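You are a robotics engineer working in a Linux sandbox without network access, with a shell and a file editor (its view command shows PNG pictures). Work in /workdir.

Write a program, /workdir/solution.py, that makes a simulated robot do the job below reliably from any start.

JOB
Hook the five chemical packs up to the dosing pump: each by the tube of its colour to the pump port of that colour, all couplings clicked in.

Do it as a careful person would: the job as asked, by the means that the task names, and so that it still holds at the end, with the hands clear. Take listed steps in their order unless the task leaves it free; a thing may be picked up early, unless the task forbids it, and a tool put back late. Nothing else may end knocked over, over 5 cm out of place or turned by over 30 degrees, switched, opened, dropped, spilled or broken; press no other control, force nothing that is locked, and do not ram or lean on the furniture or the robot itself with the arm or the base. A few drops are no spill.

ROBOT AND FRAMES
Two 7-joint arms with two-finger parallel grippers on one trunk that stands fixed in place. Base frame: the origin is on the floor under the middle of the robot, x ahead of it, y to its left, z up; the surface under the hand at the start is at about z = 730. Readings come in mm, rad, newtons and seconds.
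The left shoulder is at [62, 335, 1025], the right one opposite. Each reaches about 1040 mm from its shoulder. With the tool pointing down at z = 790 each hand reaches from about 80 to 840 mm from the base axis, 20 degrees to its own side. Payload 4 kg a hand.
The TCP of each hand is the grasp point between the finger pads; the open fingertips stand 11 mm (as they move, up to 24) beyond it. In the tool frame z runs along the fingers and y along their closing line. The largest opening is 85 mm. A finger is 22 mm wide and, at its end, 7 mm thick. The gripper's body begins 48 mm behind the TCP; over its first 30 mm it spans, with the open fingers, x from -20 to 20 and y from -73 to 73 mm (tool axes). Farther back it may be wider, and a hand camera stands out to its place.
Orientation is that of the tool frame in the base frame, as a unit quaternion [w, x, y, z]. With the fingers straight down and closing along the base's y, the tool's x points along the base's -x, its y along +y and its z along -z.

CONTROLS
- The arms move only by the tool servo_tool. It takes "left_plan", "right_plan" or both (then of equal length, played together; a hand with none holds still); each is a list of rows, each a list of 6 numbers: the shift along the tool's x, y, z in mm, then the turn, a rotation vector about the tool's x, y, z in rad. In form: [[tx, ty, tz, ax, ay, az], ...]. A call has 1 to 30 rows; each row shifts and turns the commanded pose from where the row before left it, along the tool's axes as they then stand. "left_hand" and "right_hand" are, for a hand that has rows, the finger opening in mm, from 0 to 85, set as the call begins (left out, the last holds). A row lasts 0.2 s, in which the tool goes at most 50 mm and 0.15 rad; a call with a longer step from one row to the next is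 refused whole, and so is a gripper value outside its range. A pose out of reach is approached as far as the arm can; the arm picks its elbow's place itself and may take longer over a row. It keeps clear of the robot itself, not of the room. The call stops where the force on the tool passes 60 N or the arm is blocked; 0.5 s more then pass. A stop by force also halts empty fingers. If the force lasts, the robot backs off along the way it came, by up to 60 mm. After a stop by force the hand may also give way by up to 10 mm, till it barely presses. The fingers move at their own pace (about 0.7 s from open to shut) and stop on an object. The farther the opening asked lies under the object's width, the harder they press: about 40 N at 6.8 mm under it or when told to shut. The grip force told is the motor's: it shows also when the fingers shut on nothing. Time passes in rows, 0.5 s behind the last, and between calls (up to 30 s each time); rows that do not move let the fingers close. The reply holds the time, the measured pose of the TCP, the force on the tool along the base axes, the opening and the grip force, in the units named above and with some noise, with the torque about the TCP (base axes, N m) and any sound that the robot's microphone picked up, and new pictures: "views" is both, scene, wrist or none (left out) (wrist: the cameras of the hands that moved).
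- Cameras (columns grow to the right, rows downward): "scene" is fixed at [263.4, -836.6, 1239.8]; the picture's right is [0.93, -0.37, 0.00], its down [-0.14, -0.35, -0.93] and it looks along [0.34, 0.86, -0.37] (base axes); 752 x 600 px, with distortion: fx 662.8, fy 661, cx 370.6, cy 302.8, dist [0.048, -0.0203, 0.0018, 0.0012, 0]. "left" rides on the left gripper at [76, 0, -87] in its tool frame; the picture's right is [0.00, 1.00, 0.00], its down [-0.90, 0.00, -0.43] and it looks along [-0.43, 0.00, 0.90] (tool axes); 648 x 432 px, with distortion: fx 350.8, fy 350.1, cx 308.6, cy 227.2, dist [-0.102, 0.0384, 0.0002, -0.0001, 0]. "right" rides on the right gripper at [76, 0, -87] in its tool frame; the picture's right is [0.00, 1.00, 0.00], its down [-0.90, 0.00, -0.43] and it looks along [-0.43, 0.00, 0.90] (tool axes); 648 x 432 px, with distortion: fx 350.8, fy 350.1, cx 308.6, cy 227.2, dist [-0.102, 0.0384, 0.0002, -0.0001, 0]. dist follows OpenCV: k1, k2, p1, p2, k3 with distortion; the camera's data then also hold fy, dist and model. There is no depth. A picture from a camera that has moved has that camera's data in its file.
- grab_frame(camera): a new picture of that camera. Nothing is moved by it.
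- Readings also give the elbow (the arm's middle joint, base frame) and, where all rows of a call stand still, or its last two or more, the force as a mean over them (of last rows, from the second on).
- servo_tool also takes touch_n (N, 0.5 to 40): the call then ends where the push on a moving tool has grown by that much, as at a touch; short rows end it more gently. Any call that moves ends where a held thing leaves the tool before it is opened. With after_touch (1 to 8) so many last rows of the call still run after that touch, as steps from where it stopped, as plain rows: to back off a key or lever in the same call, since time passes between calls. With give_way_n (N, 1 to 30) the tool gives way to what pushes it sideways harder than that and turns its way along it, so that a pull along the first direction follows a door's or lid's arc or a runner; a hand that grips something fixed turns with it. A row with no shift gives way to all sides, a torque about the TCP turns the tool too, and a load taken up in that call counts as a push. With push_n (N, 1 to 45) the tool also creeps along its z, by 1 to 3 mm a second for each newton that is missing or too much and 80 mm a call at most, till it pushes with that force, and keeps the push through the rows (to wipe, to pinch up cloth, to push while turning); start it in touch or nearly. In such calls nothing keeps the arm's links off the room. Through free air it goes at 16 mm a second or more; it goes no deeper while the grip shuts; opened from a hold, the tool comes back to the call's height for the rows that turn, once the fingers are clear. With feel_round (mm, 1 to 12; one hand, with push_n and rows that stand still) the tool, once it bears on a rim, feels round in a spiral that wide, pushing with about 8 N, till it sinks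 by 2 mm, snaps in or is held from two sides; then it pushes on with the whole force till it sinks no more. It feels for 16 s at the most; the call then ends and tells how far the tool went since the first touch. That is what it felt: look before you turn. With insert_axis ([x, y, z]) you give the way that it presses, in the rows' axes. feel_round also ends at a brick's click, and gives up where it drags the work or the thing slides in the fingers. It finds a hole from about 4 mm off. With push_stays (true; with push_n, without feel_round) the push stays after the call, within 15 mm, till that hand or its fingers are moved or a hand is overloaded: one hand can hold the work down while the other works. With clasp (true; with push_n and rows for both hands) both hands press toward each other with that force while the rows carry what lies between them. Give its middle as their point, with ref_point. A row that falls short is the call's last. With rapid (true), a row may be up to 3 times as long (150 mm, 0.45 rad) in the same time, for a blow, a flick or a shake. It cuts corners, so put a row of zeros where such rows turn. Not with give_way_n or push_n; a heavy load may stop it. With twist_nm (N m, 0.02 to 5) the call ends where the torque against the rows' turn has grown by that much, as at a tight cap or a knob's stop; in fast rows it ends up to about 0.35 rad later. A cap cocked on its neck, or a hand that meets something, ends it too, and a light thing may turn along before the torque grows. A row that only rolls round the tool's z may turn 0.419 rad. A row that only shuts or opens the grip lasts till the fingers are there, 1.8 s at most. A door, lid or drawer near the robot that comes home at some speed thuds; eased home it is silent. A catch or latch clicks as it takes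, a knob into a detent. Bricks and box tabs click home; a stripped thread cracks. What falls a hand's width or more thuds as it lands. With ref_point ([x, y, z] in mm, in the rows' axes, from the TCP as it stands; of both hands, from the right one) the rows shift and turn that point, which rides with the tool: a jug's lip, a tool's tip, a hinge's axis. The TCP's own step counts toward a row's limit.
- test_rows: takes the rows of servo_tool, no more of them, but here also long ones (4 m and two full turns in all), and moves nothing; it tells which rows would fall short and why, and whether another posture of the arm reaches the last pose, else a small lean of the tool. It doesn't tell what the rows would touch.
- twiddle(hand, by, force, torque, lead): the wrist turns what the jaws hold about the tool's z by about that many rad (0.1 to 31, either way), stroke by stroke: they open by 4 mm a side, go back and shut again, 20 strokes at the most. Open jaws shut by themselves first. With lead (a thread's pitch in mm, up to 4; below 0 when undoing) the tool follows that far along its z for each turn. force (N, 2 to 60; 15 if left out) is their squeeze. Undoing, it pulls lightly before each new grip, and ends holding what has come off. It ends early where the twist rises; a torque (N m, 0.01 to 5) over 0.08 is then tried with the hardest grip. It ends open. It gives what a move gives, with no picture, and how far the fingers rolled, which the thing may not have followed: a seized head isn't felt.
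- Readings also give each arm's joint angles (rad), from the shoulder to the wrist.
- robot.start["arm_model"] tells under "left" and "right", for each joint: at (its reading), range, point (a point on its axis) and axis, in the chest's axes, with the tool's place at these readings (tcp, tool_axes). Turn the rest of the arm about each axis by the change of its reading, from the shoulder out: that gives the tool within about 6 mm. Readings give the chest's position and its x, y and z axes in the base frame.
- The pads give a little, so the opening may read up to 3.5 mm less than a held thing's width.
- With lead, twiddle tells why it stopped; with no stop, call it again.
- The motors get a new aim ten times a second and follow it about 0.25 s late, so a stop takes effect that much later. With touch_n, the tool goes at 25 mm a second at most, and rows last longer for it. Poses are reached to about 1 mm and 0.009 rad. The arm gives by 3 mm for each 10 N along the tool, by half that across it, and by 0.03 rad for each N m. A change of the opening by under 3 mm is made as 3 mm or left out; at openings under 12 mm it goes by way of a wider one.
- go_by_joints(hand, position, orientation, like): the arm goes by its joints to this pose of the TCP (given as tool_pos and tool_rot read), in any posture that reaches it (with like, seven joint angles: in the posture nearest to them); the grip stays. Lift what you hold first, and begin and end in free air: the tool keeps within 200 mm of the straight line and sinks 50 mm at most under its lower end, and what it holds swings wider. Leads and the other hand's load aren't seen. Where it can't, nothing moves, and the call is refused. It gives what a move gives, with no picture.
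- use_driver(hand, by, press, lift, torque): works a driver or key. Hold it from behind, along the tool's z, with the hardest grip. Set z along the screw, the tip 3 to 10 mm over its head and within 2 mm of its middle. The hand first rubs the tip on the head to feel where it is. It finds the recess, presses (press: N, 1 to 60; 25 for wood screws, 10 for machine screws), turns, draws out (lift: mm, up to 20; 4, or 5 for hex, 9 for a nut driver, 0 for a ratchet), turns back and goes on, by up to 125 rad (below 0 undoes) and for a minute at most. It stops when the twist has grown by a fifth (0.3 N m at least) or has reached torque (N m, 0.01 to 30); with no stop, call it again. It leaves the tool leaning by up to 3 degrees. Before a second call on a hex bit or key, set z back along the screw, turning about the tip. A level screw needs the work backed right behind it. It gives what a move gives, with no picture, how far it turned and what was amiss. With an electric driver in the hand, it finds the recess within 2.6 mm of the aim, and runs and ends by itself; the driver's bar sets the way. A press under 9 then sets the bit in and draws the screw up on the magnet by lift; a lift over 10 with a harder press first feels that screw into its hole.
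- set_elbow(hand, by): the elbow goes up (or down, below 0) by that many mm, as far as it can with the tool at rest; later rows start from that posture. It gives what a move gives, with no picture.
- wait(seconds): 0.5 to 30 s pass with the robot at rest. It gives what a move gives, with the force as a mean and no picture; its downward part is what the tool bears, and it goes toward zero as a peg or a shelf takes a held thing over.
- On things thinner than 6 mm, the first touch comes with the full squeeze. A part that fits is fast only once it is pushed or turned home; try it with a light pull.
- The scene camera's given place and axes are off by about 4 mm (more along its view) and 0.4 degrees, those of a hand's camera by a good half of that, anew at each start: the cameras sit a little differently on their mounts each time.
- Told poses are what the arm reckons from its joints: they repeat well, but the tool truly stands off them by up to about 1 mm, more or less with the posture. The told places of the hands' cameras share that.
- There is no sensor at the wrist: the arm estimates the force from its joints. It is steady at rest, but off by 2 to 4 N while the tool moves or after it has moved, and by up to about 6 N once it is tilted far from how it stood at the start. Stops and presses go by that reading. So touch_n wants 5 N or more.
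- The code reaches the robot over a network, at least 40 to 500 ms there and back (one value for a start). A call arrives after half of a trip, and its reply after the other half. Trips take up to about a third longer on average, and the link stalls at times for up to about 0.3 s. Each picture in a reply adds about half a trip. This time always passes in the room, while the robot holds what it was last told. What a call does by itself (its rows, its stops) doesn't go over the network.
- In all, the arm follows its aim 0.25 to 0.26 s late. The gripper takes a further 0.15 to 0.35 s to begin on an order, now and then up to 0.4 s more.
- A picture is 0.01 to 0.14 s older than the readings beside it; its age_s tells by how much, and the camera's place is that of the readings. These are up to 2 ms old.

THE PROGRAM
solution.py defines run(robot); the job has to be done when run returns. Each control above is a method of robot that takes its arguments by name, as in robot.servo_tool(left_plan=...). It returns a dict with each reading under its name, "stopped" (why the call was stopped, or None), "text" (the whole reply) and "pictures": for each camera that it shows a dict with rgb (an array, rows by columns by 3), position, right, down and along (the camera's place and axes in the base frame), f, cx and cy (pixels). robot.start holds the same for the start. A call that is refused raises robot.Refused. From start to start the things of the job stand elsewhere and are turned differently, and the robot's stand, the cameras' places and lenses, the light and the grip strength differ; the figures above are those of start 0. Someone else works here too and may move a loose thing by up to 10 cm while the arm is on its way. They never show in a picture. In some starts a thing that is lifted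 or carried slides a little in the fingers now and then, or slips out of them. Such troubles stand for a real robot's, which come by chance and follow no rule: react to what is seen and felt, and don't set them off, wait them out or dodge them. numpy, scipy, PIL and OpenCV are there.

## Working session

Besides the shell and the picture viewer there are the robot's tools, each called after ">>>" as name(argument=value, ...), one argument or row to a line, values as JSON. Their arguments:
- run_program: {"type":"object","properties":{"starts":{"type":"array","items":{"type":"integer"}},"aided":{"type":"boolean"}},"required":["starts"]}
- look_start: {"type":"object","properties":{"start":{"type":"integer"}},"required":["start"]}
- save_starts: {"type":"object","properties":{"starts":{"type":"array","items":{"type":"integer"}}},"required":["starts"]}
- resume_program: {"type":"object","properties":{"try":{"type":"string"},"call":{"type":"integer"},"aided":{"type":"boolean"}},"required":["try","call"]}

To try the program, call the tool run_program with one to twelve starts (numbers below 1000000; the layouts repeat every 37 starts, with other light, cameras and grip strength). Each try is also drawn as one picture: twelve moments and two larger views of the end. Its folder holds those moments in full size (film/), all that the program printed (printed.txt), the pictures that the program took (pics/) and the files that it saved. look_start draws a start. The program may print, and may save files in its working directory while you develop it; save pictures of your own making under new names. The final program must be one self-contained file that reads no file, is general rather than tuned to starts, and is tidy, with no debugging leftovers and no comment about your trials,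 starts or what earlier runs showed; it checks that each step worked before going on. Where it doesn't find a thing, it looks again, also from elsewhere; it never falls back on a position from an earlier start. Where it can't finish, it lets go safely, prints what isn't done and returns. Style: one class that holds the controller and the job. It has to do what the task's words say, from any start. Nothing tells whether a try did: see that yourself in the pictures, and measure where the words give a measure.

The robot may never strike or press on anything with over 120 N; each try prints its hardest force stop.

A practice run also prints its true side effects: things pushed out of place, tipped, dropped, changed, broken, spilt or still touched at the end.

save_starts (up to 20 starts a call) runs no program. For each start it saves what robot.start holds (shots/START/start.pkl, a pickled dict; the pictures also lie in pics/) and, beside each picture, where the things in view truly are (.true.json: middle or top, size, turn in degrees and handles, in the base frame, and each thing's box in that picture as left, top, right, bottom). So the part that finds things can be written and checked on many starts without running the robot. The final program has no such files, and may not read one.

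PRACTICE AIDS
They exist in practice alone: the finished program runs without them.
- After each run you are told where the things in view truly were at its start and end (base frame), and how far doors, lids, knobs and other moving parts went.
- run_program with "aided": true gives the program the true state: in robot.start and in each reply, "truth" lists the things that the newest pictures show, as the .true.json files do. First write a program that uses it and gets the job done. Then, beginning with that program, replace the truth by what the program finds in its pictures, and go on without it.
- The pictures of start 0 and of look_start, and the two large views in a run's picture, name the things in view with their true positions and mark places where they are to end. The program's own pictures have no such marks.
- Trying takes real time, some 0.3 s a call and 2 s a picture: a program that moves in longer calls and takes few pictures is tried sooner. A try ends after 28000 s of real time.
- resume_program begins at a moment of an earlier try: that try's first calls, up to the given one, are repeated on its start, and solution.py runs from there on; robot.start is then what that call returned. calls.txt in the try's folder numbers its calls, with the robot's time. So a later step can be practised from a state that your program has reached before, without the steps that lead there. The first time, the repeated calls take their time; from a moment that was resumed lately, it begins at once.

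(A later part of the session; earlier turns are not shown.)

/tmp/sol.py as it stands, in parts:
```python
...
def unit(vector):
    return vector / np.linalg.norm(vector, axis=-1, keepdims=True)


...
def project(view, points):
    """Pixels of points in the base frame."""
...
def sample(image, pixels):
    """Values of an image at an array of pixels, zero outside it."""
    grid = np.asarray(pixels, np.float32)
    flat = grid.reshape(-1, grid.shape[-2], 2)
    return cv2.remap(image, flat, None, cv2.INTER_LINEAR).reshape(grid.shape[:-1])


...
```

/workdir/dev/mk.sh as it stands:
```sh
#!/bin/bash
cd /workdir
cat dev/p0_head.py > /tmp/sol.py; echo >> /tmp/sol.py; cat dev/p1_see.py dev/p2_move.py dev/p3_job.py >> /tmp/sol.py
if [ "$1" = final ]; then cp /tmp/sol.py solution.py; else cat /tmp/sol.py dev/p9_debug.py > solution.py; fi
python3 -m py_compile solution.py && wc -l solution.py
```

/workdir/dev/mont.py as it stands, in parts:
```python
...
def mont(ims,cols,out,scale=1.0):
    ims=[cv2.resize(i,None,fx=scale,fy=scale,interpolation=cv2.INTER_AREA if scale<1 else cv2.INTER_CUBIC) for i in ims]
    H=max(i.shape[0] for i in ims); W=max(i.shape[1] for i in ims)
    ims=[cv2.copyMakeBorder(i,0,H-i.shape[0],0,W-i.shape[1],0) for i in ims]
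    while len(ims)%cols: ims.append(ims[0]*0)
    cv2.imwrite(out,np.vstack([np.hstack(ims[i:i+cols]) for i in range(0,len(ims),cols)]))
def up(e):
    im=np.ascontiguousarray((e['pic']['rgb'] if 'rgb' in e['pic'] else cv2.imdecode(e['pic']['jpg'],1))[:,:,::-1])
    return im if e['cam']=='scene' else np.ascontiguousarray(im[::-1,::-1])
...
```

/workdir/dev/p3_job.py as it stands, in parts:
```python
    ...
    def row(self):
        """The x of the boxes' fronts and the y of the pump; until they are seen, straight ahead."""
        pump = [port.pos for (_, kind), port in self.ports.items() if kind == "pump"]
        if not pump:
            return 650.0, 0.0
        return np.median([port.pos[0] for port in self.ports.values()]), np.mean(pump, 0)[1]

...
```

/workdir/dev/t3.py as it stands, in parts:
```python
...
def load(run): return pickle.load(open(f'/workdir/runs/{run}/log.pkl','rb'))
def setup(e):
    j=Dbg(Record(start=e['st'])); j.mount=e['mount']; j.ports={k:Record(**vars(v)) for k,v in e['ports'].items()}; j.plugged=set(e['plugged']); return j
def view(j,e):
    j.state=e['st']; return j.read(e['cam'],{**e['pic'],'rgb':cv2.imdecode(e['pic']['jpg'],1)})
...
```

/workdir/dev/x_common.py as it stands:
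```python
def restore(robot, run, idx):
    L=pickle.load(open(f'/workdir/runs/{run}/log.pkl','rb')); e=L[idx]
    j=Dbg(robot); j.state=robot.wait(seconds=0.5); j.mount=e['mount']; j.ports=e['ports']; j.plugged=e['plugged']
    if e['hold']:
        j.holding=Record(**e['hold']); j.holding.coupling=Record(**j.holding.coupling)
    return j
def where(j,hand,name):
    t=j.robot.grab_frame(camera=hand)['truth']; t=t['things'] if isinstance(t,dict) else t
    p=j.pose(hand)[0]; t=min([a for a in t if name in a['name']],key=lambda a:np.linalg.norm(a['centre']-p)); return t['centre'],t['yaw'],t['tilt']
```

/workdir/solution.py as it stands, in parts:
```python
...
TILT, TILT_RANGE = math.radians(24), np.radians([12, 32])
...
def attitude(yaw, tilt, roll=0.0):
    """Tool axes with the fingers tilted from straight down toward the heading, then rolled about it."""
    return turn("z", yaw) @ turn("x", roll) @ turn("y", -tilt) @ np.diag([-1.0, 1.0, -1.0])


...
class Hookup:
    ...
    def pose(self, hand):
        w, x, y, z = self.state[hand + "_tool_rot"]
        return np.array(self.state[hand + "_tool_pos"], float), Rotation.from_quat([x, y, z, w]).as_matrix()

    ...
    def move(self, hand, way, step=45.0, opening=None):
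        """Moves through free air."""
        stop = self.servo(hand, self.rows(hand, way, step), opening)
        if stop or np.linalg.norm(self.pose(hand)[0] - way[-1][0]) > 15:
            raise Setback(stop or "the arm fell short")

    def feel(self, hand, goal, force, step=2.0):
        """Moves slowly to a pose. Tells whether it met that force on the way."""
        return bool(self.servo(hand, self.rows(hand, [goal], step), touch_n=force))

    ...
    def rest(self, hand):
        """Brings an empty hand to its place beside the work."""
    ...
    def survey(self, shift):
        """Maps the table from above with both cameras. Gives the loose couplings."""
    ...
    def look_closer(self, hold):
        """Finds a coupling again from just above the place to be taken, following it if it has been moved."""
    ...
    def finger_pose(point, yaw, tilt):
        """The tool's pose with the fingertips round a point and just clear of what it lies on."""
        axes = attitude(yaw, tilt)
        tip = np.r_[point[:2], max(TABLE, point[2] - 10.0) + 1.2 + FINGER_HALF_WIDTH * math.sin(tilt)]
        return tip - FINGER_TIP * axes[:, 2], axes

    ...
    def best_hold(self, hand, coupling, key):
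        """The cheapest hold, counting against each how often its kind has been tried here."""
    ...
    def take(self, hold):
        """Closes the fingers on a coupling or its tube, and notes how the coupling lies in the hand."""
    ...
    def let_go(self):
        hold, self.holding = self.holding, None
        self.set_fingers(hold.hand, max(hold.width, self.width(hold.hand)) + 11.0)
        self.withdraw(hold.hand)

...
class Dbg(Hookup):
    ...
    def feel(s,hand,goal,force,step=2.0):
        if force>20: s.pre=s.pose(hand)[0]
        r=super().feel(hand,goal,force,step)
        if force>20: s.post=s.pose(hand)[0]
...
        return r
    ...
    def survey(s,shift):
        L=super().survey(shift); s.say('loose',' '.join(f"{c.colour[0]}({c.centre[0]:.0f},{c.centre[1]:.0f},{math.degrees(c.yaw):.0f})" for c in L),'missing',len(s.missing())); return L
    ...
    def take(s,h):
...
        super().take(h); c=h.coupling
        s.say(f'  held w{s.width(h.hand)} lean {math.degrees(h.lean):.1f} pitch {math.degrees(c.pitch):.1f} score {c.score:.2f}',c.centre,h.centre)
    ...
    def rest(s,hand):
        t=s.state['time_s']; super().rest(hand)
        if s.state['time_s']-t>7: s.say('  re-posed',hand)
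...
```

```bash
cd /workdir/dev; cat p9_debug.py tr.sh top.py x_common.py x1.py mont.py; cat t3.py; ls ../runs; ls ../shots | head -50; du -sh ../runs; df -h /workdir | tail -1
```

```text
import pickle, time, traceback
np.set_printoptions(precision=1, suppress=True, linewidth=200)
class Dbg(Hookup):
    def __init__(s, r):
        super().__init__(r); s.log=[]; s.tag=''; s.n=0; s.t0=time.time()
        for name in ('servo_tool','grab_frame','go_by_joints','set_elbow','wait'):
            pass
    def say(s,*a): print(f"[{s.state['time_s']:.0f}s p{len(s.log)}]",*a)
    def look(s, hand):
        import inspect
        o=s.robot.grab_frame(camera=hand); p=o['pictures'][hand]
        s.log.append(dict(cam=hand,tag=inspect.stack()[1].function,pic={**{k:v for k,v in p.items() if k!='rgb'},'jpg':cv2.imencode('.png',p['rgb'])[1]},
            st={k:v for k,v in s.state.items() if k not in('pictures','truth','text')},truth=o.get('truth'),mount=dict(s.mount),
            ports={k:Record(**vars(v)) for k,v in s.ports.items()},plugged=set(s.plugged),
            hold={k:(v if k!='coupling' else {a:b for a,b in vars(v).items() if a!='view'}) for k,v in vars(s.holding).items()} if s.holding else None))
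        return s.read(hand,p)
    def servo(s,hand,rows,opening=None,**k):
        r=super().servo(hand,rows,opening,**k)
        F=np.array(s.state[hand+'_contact_force'])
        if (r and 'as much as was asked' not in r) or s.state.get('heard','snap')!='snap' or (np.linalg.norm(F)>7 and not k): s.say('   servo',hand,r,s.state.get('heard'),'F',F,'w',s.width(hand),s.pose(hand)[0])
        return r
    def feel(s,hand,goal,force,step=2.0):
        if force>20: s.pre=s.pose(hand)[0]
        r=super().feel(hand,goal,force,step)
        if force>20: s.post=s.pose(hand)[0]
        elif r: s.say('   touch',force,'short',s.pose(hand)[0]-goal[0],'F',s.state[hand+'_contact_force'])
        return r
    def calibrate(s,hand):
        super().calibrate(hand); s.say('mount',hand,s.mount[hand][:3],np.degrees(s.mount[hand][3:])*10,len(s.ports))
    def survey(s,shift):
        L=super().survey(shift); s.say('loose',' '.join(f"{c.colour[0]}({c.centre[0]:.0f},{c.centre[1]:.0f},{math.degrees(c.yaw):.0f})" for c in L),'missing',len(s.missing())); return L
    def advance(s,hold):
        s.say('ADV',hold.hand,hold.key,hold.kind,hold.coupling.centre,f'cost {hold.cost:.1f} real {time.time()-s.t0:.0f}s'); super().advance(hold)
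    def comb(s,h):
        s.say(f'  comb yaw{math.degrees(h.yaw):.0f} cost {h.cost:.1f}',h.point); super().comb(h)
    def push_home(s,key,a,b,f):
        hand=s.holding.hand; port=Record(**vars(s.ports[key])); s.pre=None
        r=super().push_home(key,a,b,f); n=turn('z',port.yaw); g=s.facing(port,0)[0]
        s.say('  PUSH',(a,b,f),r,s.heard,'pre',(s.pre-g)@n,'end',(s.post-g)@n); return r
    def take(s,h):
        s.say(f'  take {h.kind} d{int(h.direct)} t{math.degrees(h.tilt):.0f} yaw{math.degrees(h.yaw):.0f} o{h.opening} cost {h.cost:.1f}',h.point)
        super().take(h); c=h.coupling
        s.say(f'  held w{s.width(h.hand)} lean {math.degrees(h.lean):.1f} pitch {math.degrees(c.pitch):.1f} score {c.score:.2f}',c.centre,h.centre)
    def find_hole(s,view,port):
        p=port.pos; r=super().find_hole(view,port); s.say('  hole',r,port.pos-p,port.pos,f'{math.degrees(port.yaw):.1f}'); return r
    def rest(s,hand):
        t=s.state['time_s']; super().rest(hand)
        if s.state['time_s']-t>7: s.say('  re-posed',hand)
def run(robot):
    import sys; real=sys.stdout; sys.stdout=open('trace.txt','w',buffering=1)
    j=Dbg(robot)
    try: j.work()
    except Exception: traceback.print_exc(file=__import__('sys').stdout)
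    finally:
        j.say('END',len(j.plugged),f'real {time.time()-j.t0:.0f}s'); pickle.dump(j.log,open('log.pkl','wb')); sys.stdout=real; print('plugged',len(j.plugged),'tried',len(j.tried),f'real {time.time()-j.t0:.0f}s')
#!/bin/bash
# compact trace
grep -v -e ' loose ' -e 're-posed' runs/$1/trace.txt | sed -E 's/ +/ /g; s/real [0-9]+s//; s/\[ /[/g; s/ \]/]/g; s/stopped in row [0-9]+ \([a-z]+ hand\)://; s/; the commanded pose[^F]*//; s/[\x27(),]//g' | awk '/ADV/{printf "\n%s",$0;next}{sub(/^\[[0-9]+s p[0-9]+\]/,"");printf " |%s",$0}' | sed -E 's/ \| hole True [^|]*//g; s/ \| held (w[0-9.]+) lean ([0-9.-]+) pitch ([0-9.-]+)[^|]*/ \1 p\3 /g; s/ pre \[[^]]*\]//g; s/(cost [0-9.]+) \[[^]]*\]/\1/g; s/Trying again/FAIL/g; s/ F \[[^]]*\]//g; s/ short//g; s/([0-9]{2,3})\.[0-9]?([] ])/\1\2/g; s/ \| +/|/g; s/\|between [0-9.]+ 0.0[0-9]*//g; s/ t(24|0) yaw/ y/g; s/ADV //; s/True snap end.*\]$/ok/; s/cost /c/g; s/ 73[78]\]/]/; s/right/R/; s/left/L/'
echo
# top-down mosaics of survey pairs: top.py run "[first index of pairs]" cols scale
import sys; sys.path.insert(0,'/workdir/dev')
from t3 import *; from mont import mont
L=load(sys.argv[1]); ims=[]
gx,gy=np.mgrid[0:400:1.5,0:960:1.5]
for i in eval(sys.argv[2]):
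    j=setup(L[i]); f,m=setup(L[11]).row(); G=np.dstack([f+25-gx,m+500-gy,gx*0+735]); out=None
    for e in (L[i],L[i+1]):
        v=view(j,e); px=project(v,G).astype(np.float32); im=cv2.remap(cv2.imdecode(e['pic']['jpg'],1)[:,:,::-1].copy(),px,None,cv2.INTER_LINEAR)
        w=-unit(G-v.pos)[...,2]*(0.3+sample(v.clear,px))
        if out is None: out,W=im,w
        else: out=np.where((w>W)[...,None],im,out)
    out=np.ascontiguousarray(out); cv2.putText(out,f"p{i+2} {L[i]['st']['time_s']:.0f}s",(3,260),0,0.5,(255,0,255),2); ims.append(out)
mont(ims,int(sys.argv[3]),'/workdir/v/a.png',float(sys.argv[4]))

def restore(robot, run, idx):
    L=pickle.load(open(f'/workdir/runs/{run}/log.pkl','rb')); e=L[idx]
    j=Dbg(robot); j.state=robot.wait(seconds=0.5); j.mount=e['mount']; j.ports=e['ports']; j.plugged=e['plugged']
    if e['hold']:
        j.holding=Record(**e['hold']); j.holding.coupling=Record(**j.holding.coupling)
    return j
def where(j,hand,name):
    t=j.robot.grab_frame(camera=hand)['truth']; t=t['things'] if isinstance(t,dict) else t
    p=j.pose(hand)[0]; t=min([a for a in t if name in a['name']],key=lambda a:np.linalg.norm(a['centre']-p)); return t['centre'],t['yaw'],t['tilt']
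def run(robot):
    j=restore(robot,'011_start3',45); hand='left'; key=('green','pack'); port=j.ports[key]
    n=heading(port.yaw)
    for off,fr in (((0,0),0),((0,1),0),((0,2),0),((0,3),0),((0,4),0),((1.5,2),0),((-1.5,2),0),((0,0),4),((0,-2),5),((3,-1),5),((-3,4),5),((0,5.5),5)):
        j.move(hand,[j.facing(port,13,*off)],10); j.move(hand,[j.facing(port,11,*off)],10)
        p0=j.pose(hand)[0]; R=j.pose(hand)[1]; t=j.state['time_s']
        if fr: Hookup.servo(j,hand,[[0]*6]*2,push_n=11,feel_round=fr,insert_axis=(n@R).tolist())
        else: Hookup.feel(j,hand,j.facing(port,0,*off),8.0)
        print(off,fr,round(j.state['time_s']-t),p0,j.pose(hand)[0]-p0,(j.state['stopped'] or '')[28:110],j.heard)
        if 'snap' in j.heard: break
        p,R=j.pose(hand); j.move(hand,[(p-10*n,R)],5)
    print(where(j,hand,'green coup'))
import sys,pickle,cv2,numpy as np
def mont(ims,cols,out,scale=1.0):
    ims=[cv2.resize(i,None,fx=scale,fy=scale,interpolation=cv2.INTER_AREA if scale<1 else cv2.INTER_CUBIC) for i in ims]
    H=max(i.shape[0] for i in ims); W=max(i.shape[1] for i in ims)
    ims=[cv2.copyMakeBorder(i,0,H-i.shape[0],0,W-i.shape[1],0) for i in ims]
    while len(ims)%cols: ims.append(ims[0]*0)
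    cv2.imwrite(out,np.vstack([np.hstack(ims[i:i+cols]) for i in range(0,len(ims),cols)]))
def up(e):
    im=np.ascontiguousarray((e['pic']['rgb'] if 'rgb' in e['pic'] else cv2.imdecode(e['pic']['jpg'],1))[:,:,::-1])
    return im if e['cam']=='scene' else np.ascontiguousarray(im[::-1,::-1])
if __name__=='__main__':
    L=pickle.load(open(sys.argv[1]+'/log.pkl','rb')); idx=eval(sys.argv[2]); cols=int(sys.argv[3]); sc=float(sys.argv[4])
    ims=[]
    for i in idx:
        im=up(L[i]).copy()
        if len(sys.argv)>5:
            x0,y0,x1,y1=eval(sys.argv[5]); im=im[y0:y1,x0:x1].copy()
        cv2.putText(im,f"{i} {L[i]['tag']}",(3,14),0,0.45,(255,0,255),1); ims.append(im)
    mont(ims,cols,'/workdir/v/a.png',sc)
import sys,pickle,time; sys.path.insert(0,'/workdir')
from solution import *
def load(run): return pickle.load(open(f'/workdir/runs/{run}/log.pkl','rb'))
def setup(e):
    j=Dbg(Record(start=e['st'])); j.mount=e['mount']; j.ports={k:Record(**vars(v)) for k,v in e['ports'].items()}; j.plugged=set(e['plugged']); return j
def view(j,e):
    j.state=e['st']; return j.read(e['cam'],{**e['pic'],'rgb':cv2.imdecode(e['pic']['jpg'],1)})
def survey(L,i):
    j=setup(L[i]); q=[L[i],L[i+1]]; j.move=lambda *a,**k:None; j.look=lambda h:view(j,q.pop(0))
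    return j,j.survey((0,0))
if __name__=='__main__':
    L=load(sys.argv[1])
    for i in eval(sys.argv[2]):
        t=time.time(); j,loose=survey(L,i); t1=time.time(); h=j.choose(loose); t2=time.time()
        print({k:round(v,2) for k,v in j.order_costs(loose).items()},h.hand,h.key,h.kind,h.point,round(h.cost,1),f'{t1-t:.1f}s {t2-t1:.1f}s')
003_start3
004_start3
005_start3
006_start3
007_start3
008_start3
009_start3
010_start3
011_start3
012_start3
013_start3
014_start3
015_start0
015_start1
015_start2
015_start3
015_start4
015_start5
0
1
10
11
12
13
14
15
16
17
18
19
2
20
21
22
23
24
25
26
27
28
29
3
30
31
32
33
34
35
36
4
5
6
7
8
9
1.2G	../runs
/dev/vda        252G  2.7G   79G   4% /
```

View /workdir/start0/pics/000_scene.png

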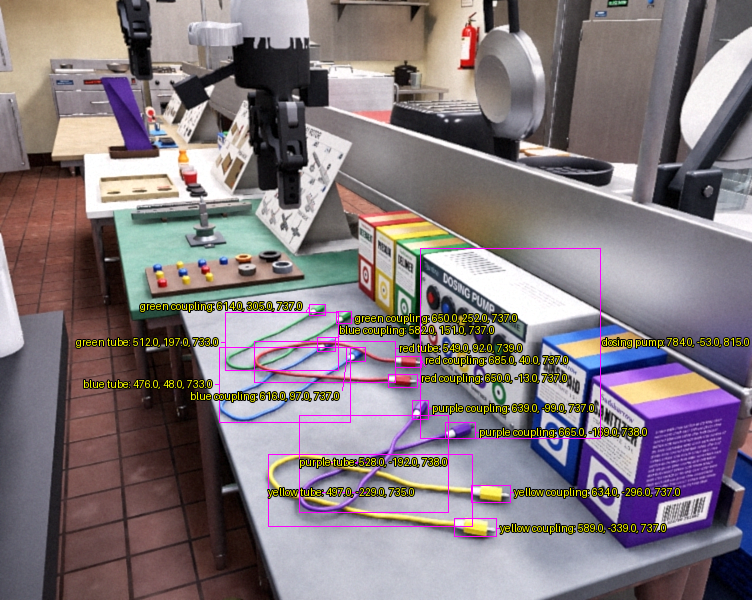

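```bash
cd /workdir; cat > dev/top0.py <<'EOF'
import sys; sys.path.insert(0,'/workdir/dev')
from t3 import *; from mont import mont
ims=[]
gx,gy=np.mgrid[0:400:1.5,0:960:1.5]
for run in sys.argv[1].split(','):
    L=load(run); i=10
    j=setup(L[i]); f,m=setup(L[11]).row(); G=np.dstack([f+25-gx,m+500-gy,gx*0+735]); out=None
    for e in (L[i],L[i+1]):
        v=view(j,e); px=project(v,G).astype(np.float32); im=cv2.remap(cv2.imdecode(e['pic']['jpg'],1)[:,:,::-1].copy(),px,None,cv2.INTER_LINEAR)
        w=-unit(G-v.pos)[...,2]*(0.3+sample(v.clear,px))
        if out is None: out,W=im,w
        else: out=np.where((w>W)[...,None],im,out)
    out=np.ascontiguousarray(out); cv2.putText(out,f"{run} f{f:.0f} m{m:.0f}",(3,260),0,0.5,(255,0,255),2); ims.append(out)
mont(ims,2,'/workdir/v/a.png',1.0)
EOF
python3 dev/top0.py 015_start0,015_start1,015_start2,015_start3,015_start4,015_start5
```

```text
(no output)
```

View /workdir/v/a.png

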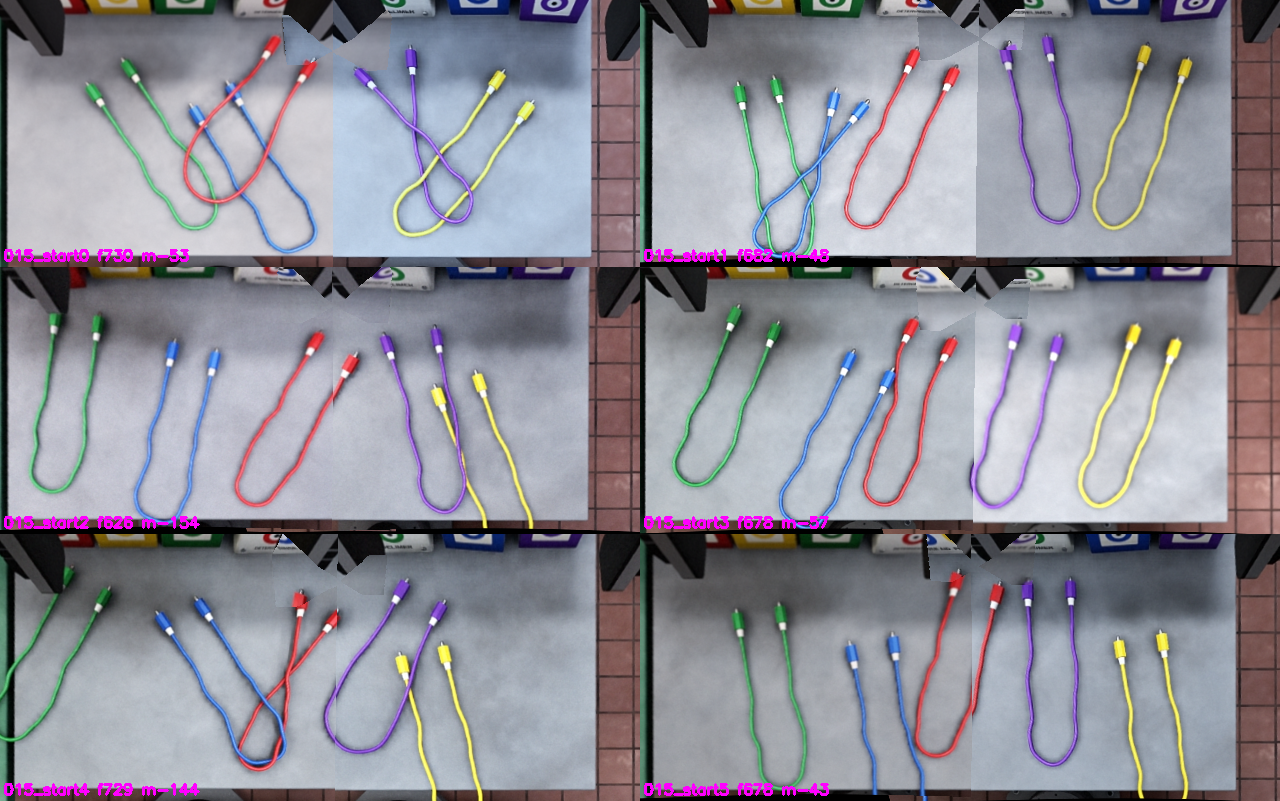

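```bash
cd /workdir; head -48 runs/015_start0/calls.txt | cut -c1-120; head -12 runs/015_start0/trace.txt | cut -c1-250; python3 - <<'EOF'
import pickle,json
L=pickle.load(open('/workdir/runs/015_start0/log.pkl','rb'))
t=L[10]['truth']; t=t['things'] if isinstance(t,dict) else t
for a in t[:4]: print(a)
EOF
```

```text
1 3.8 s servo_tool
2 17.6 s go_by_joints
3 20.3 s servo_tool
4 38.4 s go_by_joints
5 41.6 s servo_tool
6 41.6 s grab_frame
7 43.6 s servo_tool
8 43.7 s grab_frame
9 46.8 s servo_tool
10 46.9 s grab_frame
11 48.9 s servo_tool
12 49.0 s grab_frame
13 51.8 s servo_tool
14 51.9 s grab_frame
15 55.5 s servo_tool
16 57.5 s servo_tool
17 57.5 s grab_frame
18 59.7 s servo_tool
19 59.8 s grab_frame
20 62.7 s servo_tool
21 62.8 s grab_frame
22 64.7 s servo_tool
23 64.7 s grab_frame
24 66.8 s servo_tool
25 66.9 s grab_frame
26 69.9 s servo_tool
27 72.6 s servo_tool
28 72.7 s grab_frame
29 75.2 s servo_tool
30 75.3 s grab_frame
31 80.8 s servo_tool
32 82.5 s servo_tool
33 82.6 s grab_frame
34 85.9 s servo_tool
35 85.9 s grab_frame
36 87.5 s servo_tool
37 89.3 s servo_tool
38 91.3 s servo_tool
39 91.3 s grab_frame
40 94.6 s servo_tool
41 94.7 s grab_frame
42 97.2 s servo_tool
43 97.3 s grab_frame
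44 98.6 s servo_tool
45 99.5 s servo_tool
46 104.5 s servo_tool
47 106.2 s servo_tool
48 108.2 s servo_tool
[18s p0]   re-posed left
[38s p0]   re-posed right
[52s p5] mount left [-3.6  0.3  0.9] [0.1 0.4 2.4] 9
[67s p10] mount right [-3.   1.  -0.6] [ 0.9  2.6 -1.9] 10
[75s p12] loose r(686,41,-33) r(650,-13,-34) y(634,-298,-34) y(588,-341,-36) g(615,305,34) g(651,252,35) b(582,152,32) p(665,-170,4) p(638,-100,45) missing 10
[75s p12] ADV right ('purple', 'pack') tilted [ 665.  -170.3  737.6] cost 1.2 real 103s
[82s p13]   take tilted d1 t24 yaw3 o28.0 cost 0.0 [ 663.3 -169.6  738.5]
   between 0.56 0.0
[91s p15]   held w14.8 lean 24.1 pitch 6.9 score 1.42 [ 665.3 -169.1  738.7] [-2.2  0.  23.4]
[97s p17]   hole True [0.1 1.5 0. ] [ 725.7 -372.3  775. ] -4.3
[104s p17]   PUSH (0, 0, 28) True snap pre [-14.8  -0.3  -0. ] end [11.6 -3.9 -0.4]
[114s p19] loose r(649,-11,-35) r(685,42,-33) y(594,-345,-20) g(614,306,34) g(650,254,35) b(582,153,32) p(629,-138,78) missing 9
{'name': 'red tube', 'centre': [549.0, 92.0, 739.0], 'corners': [[454.0, 115.0, 739.0], [634.0, -3.0, 737.0], [669.0, 51.0, 738.0], [491.0, 168.0, 735.0]], 'top_z': 751.0}
{'name': 'red coupling', 'centre': [685.0, 40.0, 737.0], 'size': [15.0, 15.0, 44.0], 'yaw': 57.0, 'tilt': 90, 'foot_top_z': [730.0, 745.0]}
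{'name': 'red coupling', 'centre': [650.0, -13.0, 737.0], 'size': [15.0, 15.0, 44.0], 'yaw': 57.0, 'tilt': 90, 'foot_top_z': [730.0, 745.0]}
{'name': 'yellow tube', 'centre': [497.0, -229.0, 735.0], 'corners': [[405.0, -174.0, 734.0], [573.0, -327.0, 737.0], [618.0, -284.0, 737.0], [430.0, -145.0, 737.0]], 'top_z': 739.0}
```

```bash
cd /workdir; cat > dev/x2.py <<'EOF'

def snap(j,hand,name,tag):
    o=j.robot.grab_frame(camera='scene'); p=o['pictures']['scene']; t=o['truth']; t=t['things'] if isinstance(t,dict) else t
    j.log.append(dict(cam='scene',tag=tag,pic={**{k:v for k,v in p.items() if k!='rgb'},'jpg':cv2.imencode('.png',p['rgb'])[1]},truth=t))
    print(tag,f"{j.state['time_s']:.1f}",j.pose(hand)[0],[(a['centre'],a.get('yaw'),a.get('tilt')) for a in t if a['name']==name+' coupling'],[a['corners'] for a in t if a['name']==name+' tube' and tag=='hang'],np.round(j.state[hand+'_joint angles'],1))
def trial(j,hand,colour,pick,land,tilt=55):
    loose=j.survey((0,0)); j.rest('right' if hand=='left' else 'left')
    c=pick([c for c in loose if c.colour==colour],key=lambda c:c.centre[1])
    key=(colour,'pack'); h=j.best_hold(hand,c,key); h=j.best_hold(hand,j.look_closer(h),key); j.take(h)
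    p,R=j.pose(hand); yaw=h.yaw; T=math.radians(tilt)
    x=min(p[0],j.row()[0]-100)
    for z in (850,1000,1150,1250,1330):
        f=min(1,(z-750)/400)
        j.move(hand,[(np.array([x,p[1],z]),attitude(yaw*(1-f),TILT+(T-TILT)*f))],30); snap(j,hand,colour,f'up{z}')
    j.state=j.robot.wait(seconds=0.7); snap(j,hand,colour,'hang')
    j.move(hand,[(np.array([land[0]+40,land[1],1330]),attitude(0,T))],25); snap(j,hand,colour,'moved')
    j.state=j.robot.wait(seconds=0.7); snap(j,hand,colour,'hang')
    j.state=j.robot.wait(seconds=2); snap(j,hand,colour,'hang')
    for dx,z,t in ((40,1270,tilt),(10,1220,tilt),(-40,1160,45),(-100,1080,35),(-130,980,24),(-60,860,24)):
        j.move(hand,[(np.array([land[0]+dx,land[1]+(1270-z)*land[2],z]),attitude(0,math.radians(t)))],20); snap(j,hand,colour,f'down{z}')
    j.feel(hand,j.finger_pose(np.array([land[0],land[1]+430*land[2],737]),0,TILT),6,5); j.let_go()
def run(robot):
    j=restore(robot,'015_start0',11)
    try:
        trial(j,'left','green',min,(620,380,-0.25))
        trial(j,'right','yellow',max,(620,-330,0.25))
        j.survey((0,0))
    except Exception: traceback.print_exc(file=__import__('sys').stdout)
    pickle.dump(j.log,open('log.pkl','wb'))
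EOF
dev/mk.sh; cat dev/x_common.py dev/x2.py >> solution.py
```

```text
1017 solution.py
```

>>> resume_program(
  try="runs/015_start0",
  call=30,
  aided=true,
)

```text
start 0: the program ran to its end; ended at 188 s after 97 calls; force stops 0; side effects: none; picture: runs/016_start0/film.png
truly, at the start (base frame, mm): red tube middle [549.0, 92.0, 739.0]; red coupling middle [685.0, 40.0, 737.0], turned 57.0 degrees; red coupling middle [650.0, -13.0, 737.0], turned 57.0 degrees; yellow tube middle [497.0, -229.0, 735.0]; yellow coupling middle [634.0, -296.0, 737.0], turned 56.0 degrees; yellow coupling middle [589.0, -339.0, 737.0], turned 54.0 degrees; green tube middle [512.0, 197.0, 733.0]; green coupling middle [614.0, 305.0, 737.0], turned 124.0 degrees; green coupling middle [650.0, 252.0, 737.0], turned 124.0 degrees; blue tube middle [476.0, 48.0, 733.0]; blue coupling middle [582.0, 151.0, 737.0], turned 122.0 degrees; blue coupling middle [616.0, 97.0, 737.0], turned 122.0 degrees; purple tube middle [528.0, -192.0, 738.0]; purple coupling middle [639.0, -99.0, 737.0], turned -45.0 degrees; purple coupling middle [665.0, -169.0, 738.0], turned -87.0 degrees; dosing pump middle [784.0, -53.0, 815.0], turned -90.0 degrees
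truly, at the end (base frame, mm): red tube middle [547.0, 89.0, 739.0]; red coupling middle [685.0, 39.0, 737.0], turned 60.0 degrees; red coupling middle [651.0, -13.0, 737.0], turned 56.0 degrees; yellow tube middle [458.0, -249.0, 734.0]; yellow coupling middle [621.0, -224.0, 738.0], turned 87.0 degrees; yellow coupling middle [576.0, -332.0, 743.0], turned 77.0 degrees; green tube middle [460.0, 303.0, 733.0]; green coupling middle [580.0, 392.0, 737.0], turned 107.0 degrees; green coupling middle [621.0, 272.0, 737.0], turned 90.0 degrees; blue tube middle [476.0, 48.0, 733.0]; blue coupling middle [582.0, 151.0, 737.0], turned 122.0 degrees; blue coupling middle [616.0, 97.0, 737.0], turned 122.0 degrees; purple tube middle [613.0, -276.0, 733.0]; purple coupling middle [626.0, -133.0, 737.0], turned 161.0 degrees; purple coupling middle [675.0, -138.0, 737.0], turned 163.0 degrees; delimer pack middle [792.0, 170.0, 810.0], turned -90.0 degrees
truly, parts that move: waffle iron lid turns from 0 (shut) to 100 (open) degrees: 100 at the start, 100 to 100 on the way, 100 at the end
2.0, 725.0], 2.0, 74)] [] [-0.3  0.4 -0.7  1.9 -1.8 -0.6 -1.6]
up1150 153.8 [ 623.  -289.4 1149.6] [([644.0, -289.0, 1138.0], 88.0, 115), ([621.0, -465.0, 704.0], -79.0, 40)] [] [-0.9  0.2 -1.1  1.9 -2.2 -0.4 -0.9]
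up1250 155.3 [ 622.5 -288.3 1250. ] [([643.0, -288.0, 1238.0], 89.0, 115), ([581.0, -261.0, 751.0], -77.0, 10)] [] [-1.2  0.2 -1.5  1.6 -2.5 -0.7 -0.6]
up1330 156.8 [ 622.1 -289.1 1329.5] [([643.0, -289.0, 1317.0], 89.0, 115), ([533.0, -361.0, 828.0], -86.0, 13)] [] [-1.1  0.2 -1.5  1.3 -2.5 -0.9 -0.5]
hang 158.2 [ 622.1 -288.8 1329. ] [([643.0, -289.0, 1317.0], 89.0, 115), ([545.0, -338.0, 824.0], -84.0, 10)] [[[550.0, -241.0, 1077.0], [545.0, -335.0, 844.0], [625.0, -289.0, 1309.0], [550.0, -241.0, 1084.0]]] [-1.1  0.2 -1.5  1.3 -2.5 -0.9 -0.5]
moved 159.6 [ 660.3 -329.2 1330.9] [([681.0, -329.0, 1319.0], 89.0, 115), ([559.0, -337.0, 823.0], -90.0, 5)] [] [-1.   0.3 -1.4  1.2 -2.4 -0.9 -0.4]
hang 161.0 [ 660.  -329.5 1330.5] [([681.0, -330.0, 1318.0], 89.0, 115), ([576.0, -345.0, 821.0], -87.0, 5)] [[[588.0, -270.0, 1081.0], [577.0, -343.0, 841.0], [663.0, -329.0, 1310.0], [589.0, -270.0, 1089.0]]] [-1.   0.3 -1.4  1.2 -2.4 -0.9 -0.4]
hang 163.8 [ 660.  -329.6 1330.5] [([681.0, -330.0, 1318.0], 89.0, 115), ([588.0, -351.0, 821.0], -84.0, 5)] [[[590.0, -272.0, 1080.0], [588.0, -349.0, 841.0], [663.0, -329.0, 1310.0], [591.0, -273.0, 1088.0]]] [-1.   0.3 -1.4  1.2 -2.4 -0.9 -0.4]
down1270 165.3 [ 660.3 -330.  1270.3] [([681.0, -331.0, 1258.0], 89.0, 115), ([590.0, -351.0, 762.0], -83.0, 5)] [] [-1.   0.3 -1.4  1.5 -2.4 -0.7 -0.5]
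down1220 166.8 [ 630.4 -317.8 1219.8] [([651.0, -318.0, 1208.0], 89.0, 115), ([588.0, -350.0, 750.0], -72.0, 22)] [] [-1.2  0.2 -1.5  1.7 -2.4 -0.6 -0.6]
down1160 168.4 [ 579.5 -302.  1160.6] [([598.0, -302.0, 1145.0], 88.0, 105), ([579.0, -349.0, 746.0], -41.0, 46)] [] [-1.3  0.2 -1.6  1.8 -2.5 -0.7 -0.6]
down1080 170.3 [ 520.3 -282.4 1079.7] [([536.0, -282.0, 1062.0], 89.0, 95), ([574.0, -348.0, 741.0], -17.0, 68)] [] [-1.2  0.2 -1.6  1.9 -2.6 -0.7 -0.6]
down980 172.4 [ 490.1 -257.3  979.4] [([502.0, -257.0, 959.0], 89.0, 85), ([574.0, -341.0, 741.0], 58.0, 79)] [] [-0.7  0.3 -1.2  2.  -2.4 -0.7 -0.9]
down860 174.7 [ 560.6 -227.8  859.9] [([572.0, -228.0, 839.0], 89.0, 85), ([574.0, -335.0, 743.0], 74.0, 87)] [] [-0.2  0.6 -0.7  2.  -1.9 -0.5 -1.3]
[188s p42] loose r(650,-14,-36) r(685,38,-30) y(575,-336,-13) y(620,-227,-3) g(623,272,1) g(582,391,17) b(583,151,31) b(617,97,30) p(674,-141,73) p(625,-136,71) missing 10
```

```bash
cd /workdir; cut -c1-230 runs/016_start0/printed.txt | head -24; python3 - <<'EOF'
import sys; sys.path.insert(0,'/workdir/dev')
from mont import *
L=pickle.load(open('/workdir/runs/016_start0/log.pkl','rb'))
idx=[i for i,e in enumerate(L) if e['cam']=='scene']; print(idx)
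ims=[]
for i in idx[:15]:
    im=up(L[i])[0:480,100:500].copy(); cv2.putText(im,f"{i} {L[i]['tag']}",(3,14),0,0.5,(255,0,255),2); ims.append(im)
mont(ims,5,'/workdir/v/a.png',0.85)
ims=[]
for i in idx[15:]:
    im=up(L[i])[0:600,200:680].copy(); cv2.putText(im,f"{i} {L[i]['tag']}",(3,14),0,0.5,(255,0,255),2); ims.append(im)
mont(ims,5,'/workdir/v/b.png',0.7)
EOF
```

```text
[80s p2] loose r(650,-13,-35) r(686,41,-33) y(588,-341,-35) y(634,-298,-34) g(615,305,34) g(651,253,35) b(583,152,32) p(665,-170,3) p(638,-100,45) missing 10
[86s p3]   take tilted d1 t24 yaw34 o28.0 cost 0.1 [649.  251.8 737.6]
   between 0.57 0.0
[94s p5]   held w14.8 lean 24.2 pitch 1.2 score 1.40 [650.6 253.  737.6] [-2.4 -0.  23.3]
up850 95.4 [630.3 246.1 850.3] [([614.0, 305.0, 737.0], 122.0, 90), ([642.0, 252.0, 831.0], 117.0, 96)] [] [ 0.1  0.7 -0.4  1.8 -1.8 -0.7 -1.9]
up1000 97.2 [630.8 247.  999.9] [([658.0, 377.0, 738.0], 133.0, 90), ([647.0, 251.0, 984.0], 104.0, 108)] [] [-0.   0.4 -0.5  1.9 -1.9 -0.6 -1.6]
up1150 99.2 [ 629.6  245.8 1149.5] [([661.0, 382.0, 743.0], -142.0, 56), ([649.0, 246.0, 1138.0], 91.0, 119)] [] [-0.3  0.1 -0.6  1.8 -2.2 -0.4 -1. ]
up1250 100.8 [ 630.1  246.3 1250.2] [([528.0, 232.0, 752.0], -99.0, 3), ([649.0, 246.0, 1238.0], 90.0, 120)] [] [-0.4  0.1 -0.7  1.6 -2.7 -0.6 -0.5]
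up1330 102.1 [ 631.9  248.1 1329.2] [([613.0, 317.0, 828.0], -106.0, 16), ([651.0, 248.0, 1317.0], 91.0, 119)] [] [-0.4  0.1 -0.8  1.3 -2.7 -0.9 -0.4]
hang 103.5 [ 631.3  247.9 1329.4] [([590.0, 293.0, 821.0], -101.0, 10), ([651.0, 248.0, 1317.0], 91.0, 119)] [[[569.0, 208.0, 1050.0], [568.0, 202.0, 1077.0], [633.0, 248.0, 1308.0], [588.0, 290.0, 840.0]]] [-0.4  0.1 -0.8  1.3 -2
moved 105.5 [ 660.4  378.8 1331. ] [([588.0, 335.0, 818.0], -91.0, 6), ([679.0, 379.0, 1319.0], 90.0, 119)] [] [-0.9  0.2 -0.9  1.2 -3.  -0.8 -0. ]
hang 106.9 [ 660.7  380.  1330.5] [([594.0, 374.0, 817.0], -95.0, 1), ([680.0, 380.0, 1318.0], 90.0, 119)] [[[594.0, 374.0, 837.0], [595.0, 316.0, 1077.0], [663.0, 380.0, 1309.0], [663.0, 380.0, 1309.0]]] [-0.9  0.2 -0.9  1.2 -3. 
hang 109.6 [ 660.7  380.  1330.6] [([599.0, 398.0, 818.0], -97.0, 4), ([680.0, 380.0, 1318.0], 90.0, 119)] [[[598.0, 397.0, 838.0], [595.0, 325.0, 1081.0], [663.0, 380.0, 1309.0], [598.0, 397.0, 838.0]]] [-0.9  0.2 -0.9  1.2 -3.  
down1270 111.1 [ 659.6  379.4 1269. ] [([597.0, 405.0, 758.0], -99.0, 5), ([679.0, 380.0, 1257.0], 91.0, 119)] [] [-1.1  0.2 -1.2  1.5 -2.8 -0.7 -0.2]
down1220 112.8 [ 629.9  367.7 1220.7] [([593.0, 403.0, 750.0], -111.0, 23), ([649.0, 368.0, 1208.0], 91.0, 119)] [] [-1.3  0.2 -1.5  1.7 -2.7 -0.5 -0.3]
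down1160 114.7 [ 580.3  352.8 1159.9] [([585.0, 404.0, 746.0], -139.0, 46), ([597.0, 353.0, 1144.0], 90.0, 110)] [] [-1.5  0.2 -1.6  1.8 -2.7 -0.6 -0.3]
down1080 116.6 [ 519.1  332.6 1079.3] [([580.0, 404.0, 741.0], -164.0, 68), ([533.0, 333.0, 1061.0], 90.0, 100)] [] [-1.5  0.2 -1.7  1.9 -2.6 -0.7 -0.4]
down980 118.7 [490.2 306.7 980.3] [([577.0, 401.0, 738.0], 106.0, 90), ([501.0, 307.0, 960.0], 90.0, 89)] [] [-0.9  0.3 -1.2  2.  -2.5 -0.7 -0.7]
down860 121.0 [560.6 277.3 860. ] [([578.0, 392.0, 738.0], 108.0, 90), ([571.0, 277.0, 840.0], 90.0, 89)] [] [-0.3  0.6 -0.7  2.  -2.  -0.5 -1.2]
[134s p22] loose r(650,-13,-36) r(685,40,-30) y(588,-340,-35) y(634,-297,-34) g(622,273,1) g(581,392,17) b(583,152,32) b(617,98,30) p(638,-99,45) p(665,-170,4) missing 10
[140s p23]   take tilted d0 t24 yaw-34 o28.0 cost 2.1 [ 631.9 -295.3  737.9]
   between 0.77 0.0
[148s p25]   held w14.8 lean 24.3 pitch 5.7 score 1.29 [ 634.1 -296.3  738.5] [-2.9 -0.  23. ]
up850 150.0 [ 623.1 -288.4  850.9] [([636.0, -294.0, 831.0], 62.0, 92), ([596.0, -347.0, 738.0], 57.0, 90)] [] [-0.1  0.7 -0.6  1.9 -1.7 -0.7 -1.9]
[5, 6, 7, 8, 9, 10, 11, 12, 13, 14, 15, 16, 17, 18, 19, 25, 26, 27, 28, 29, 30, 31, 32, 33, 34, 35, 36, 37, 38, 39]
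```

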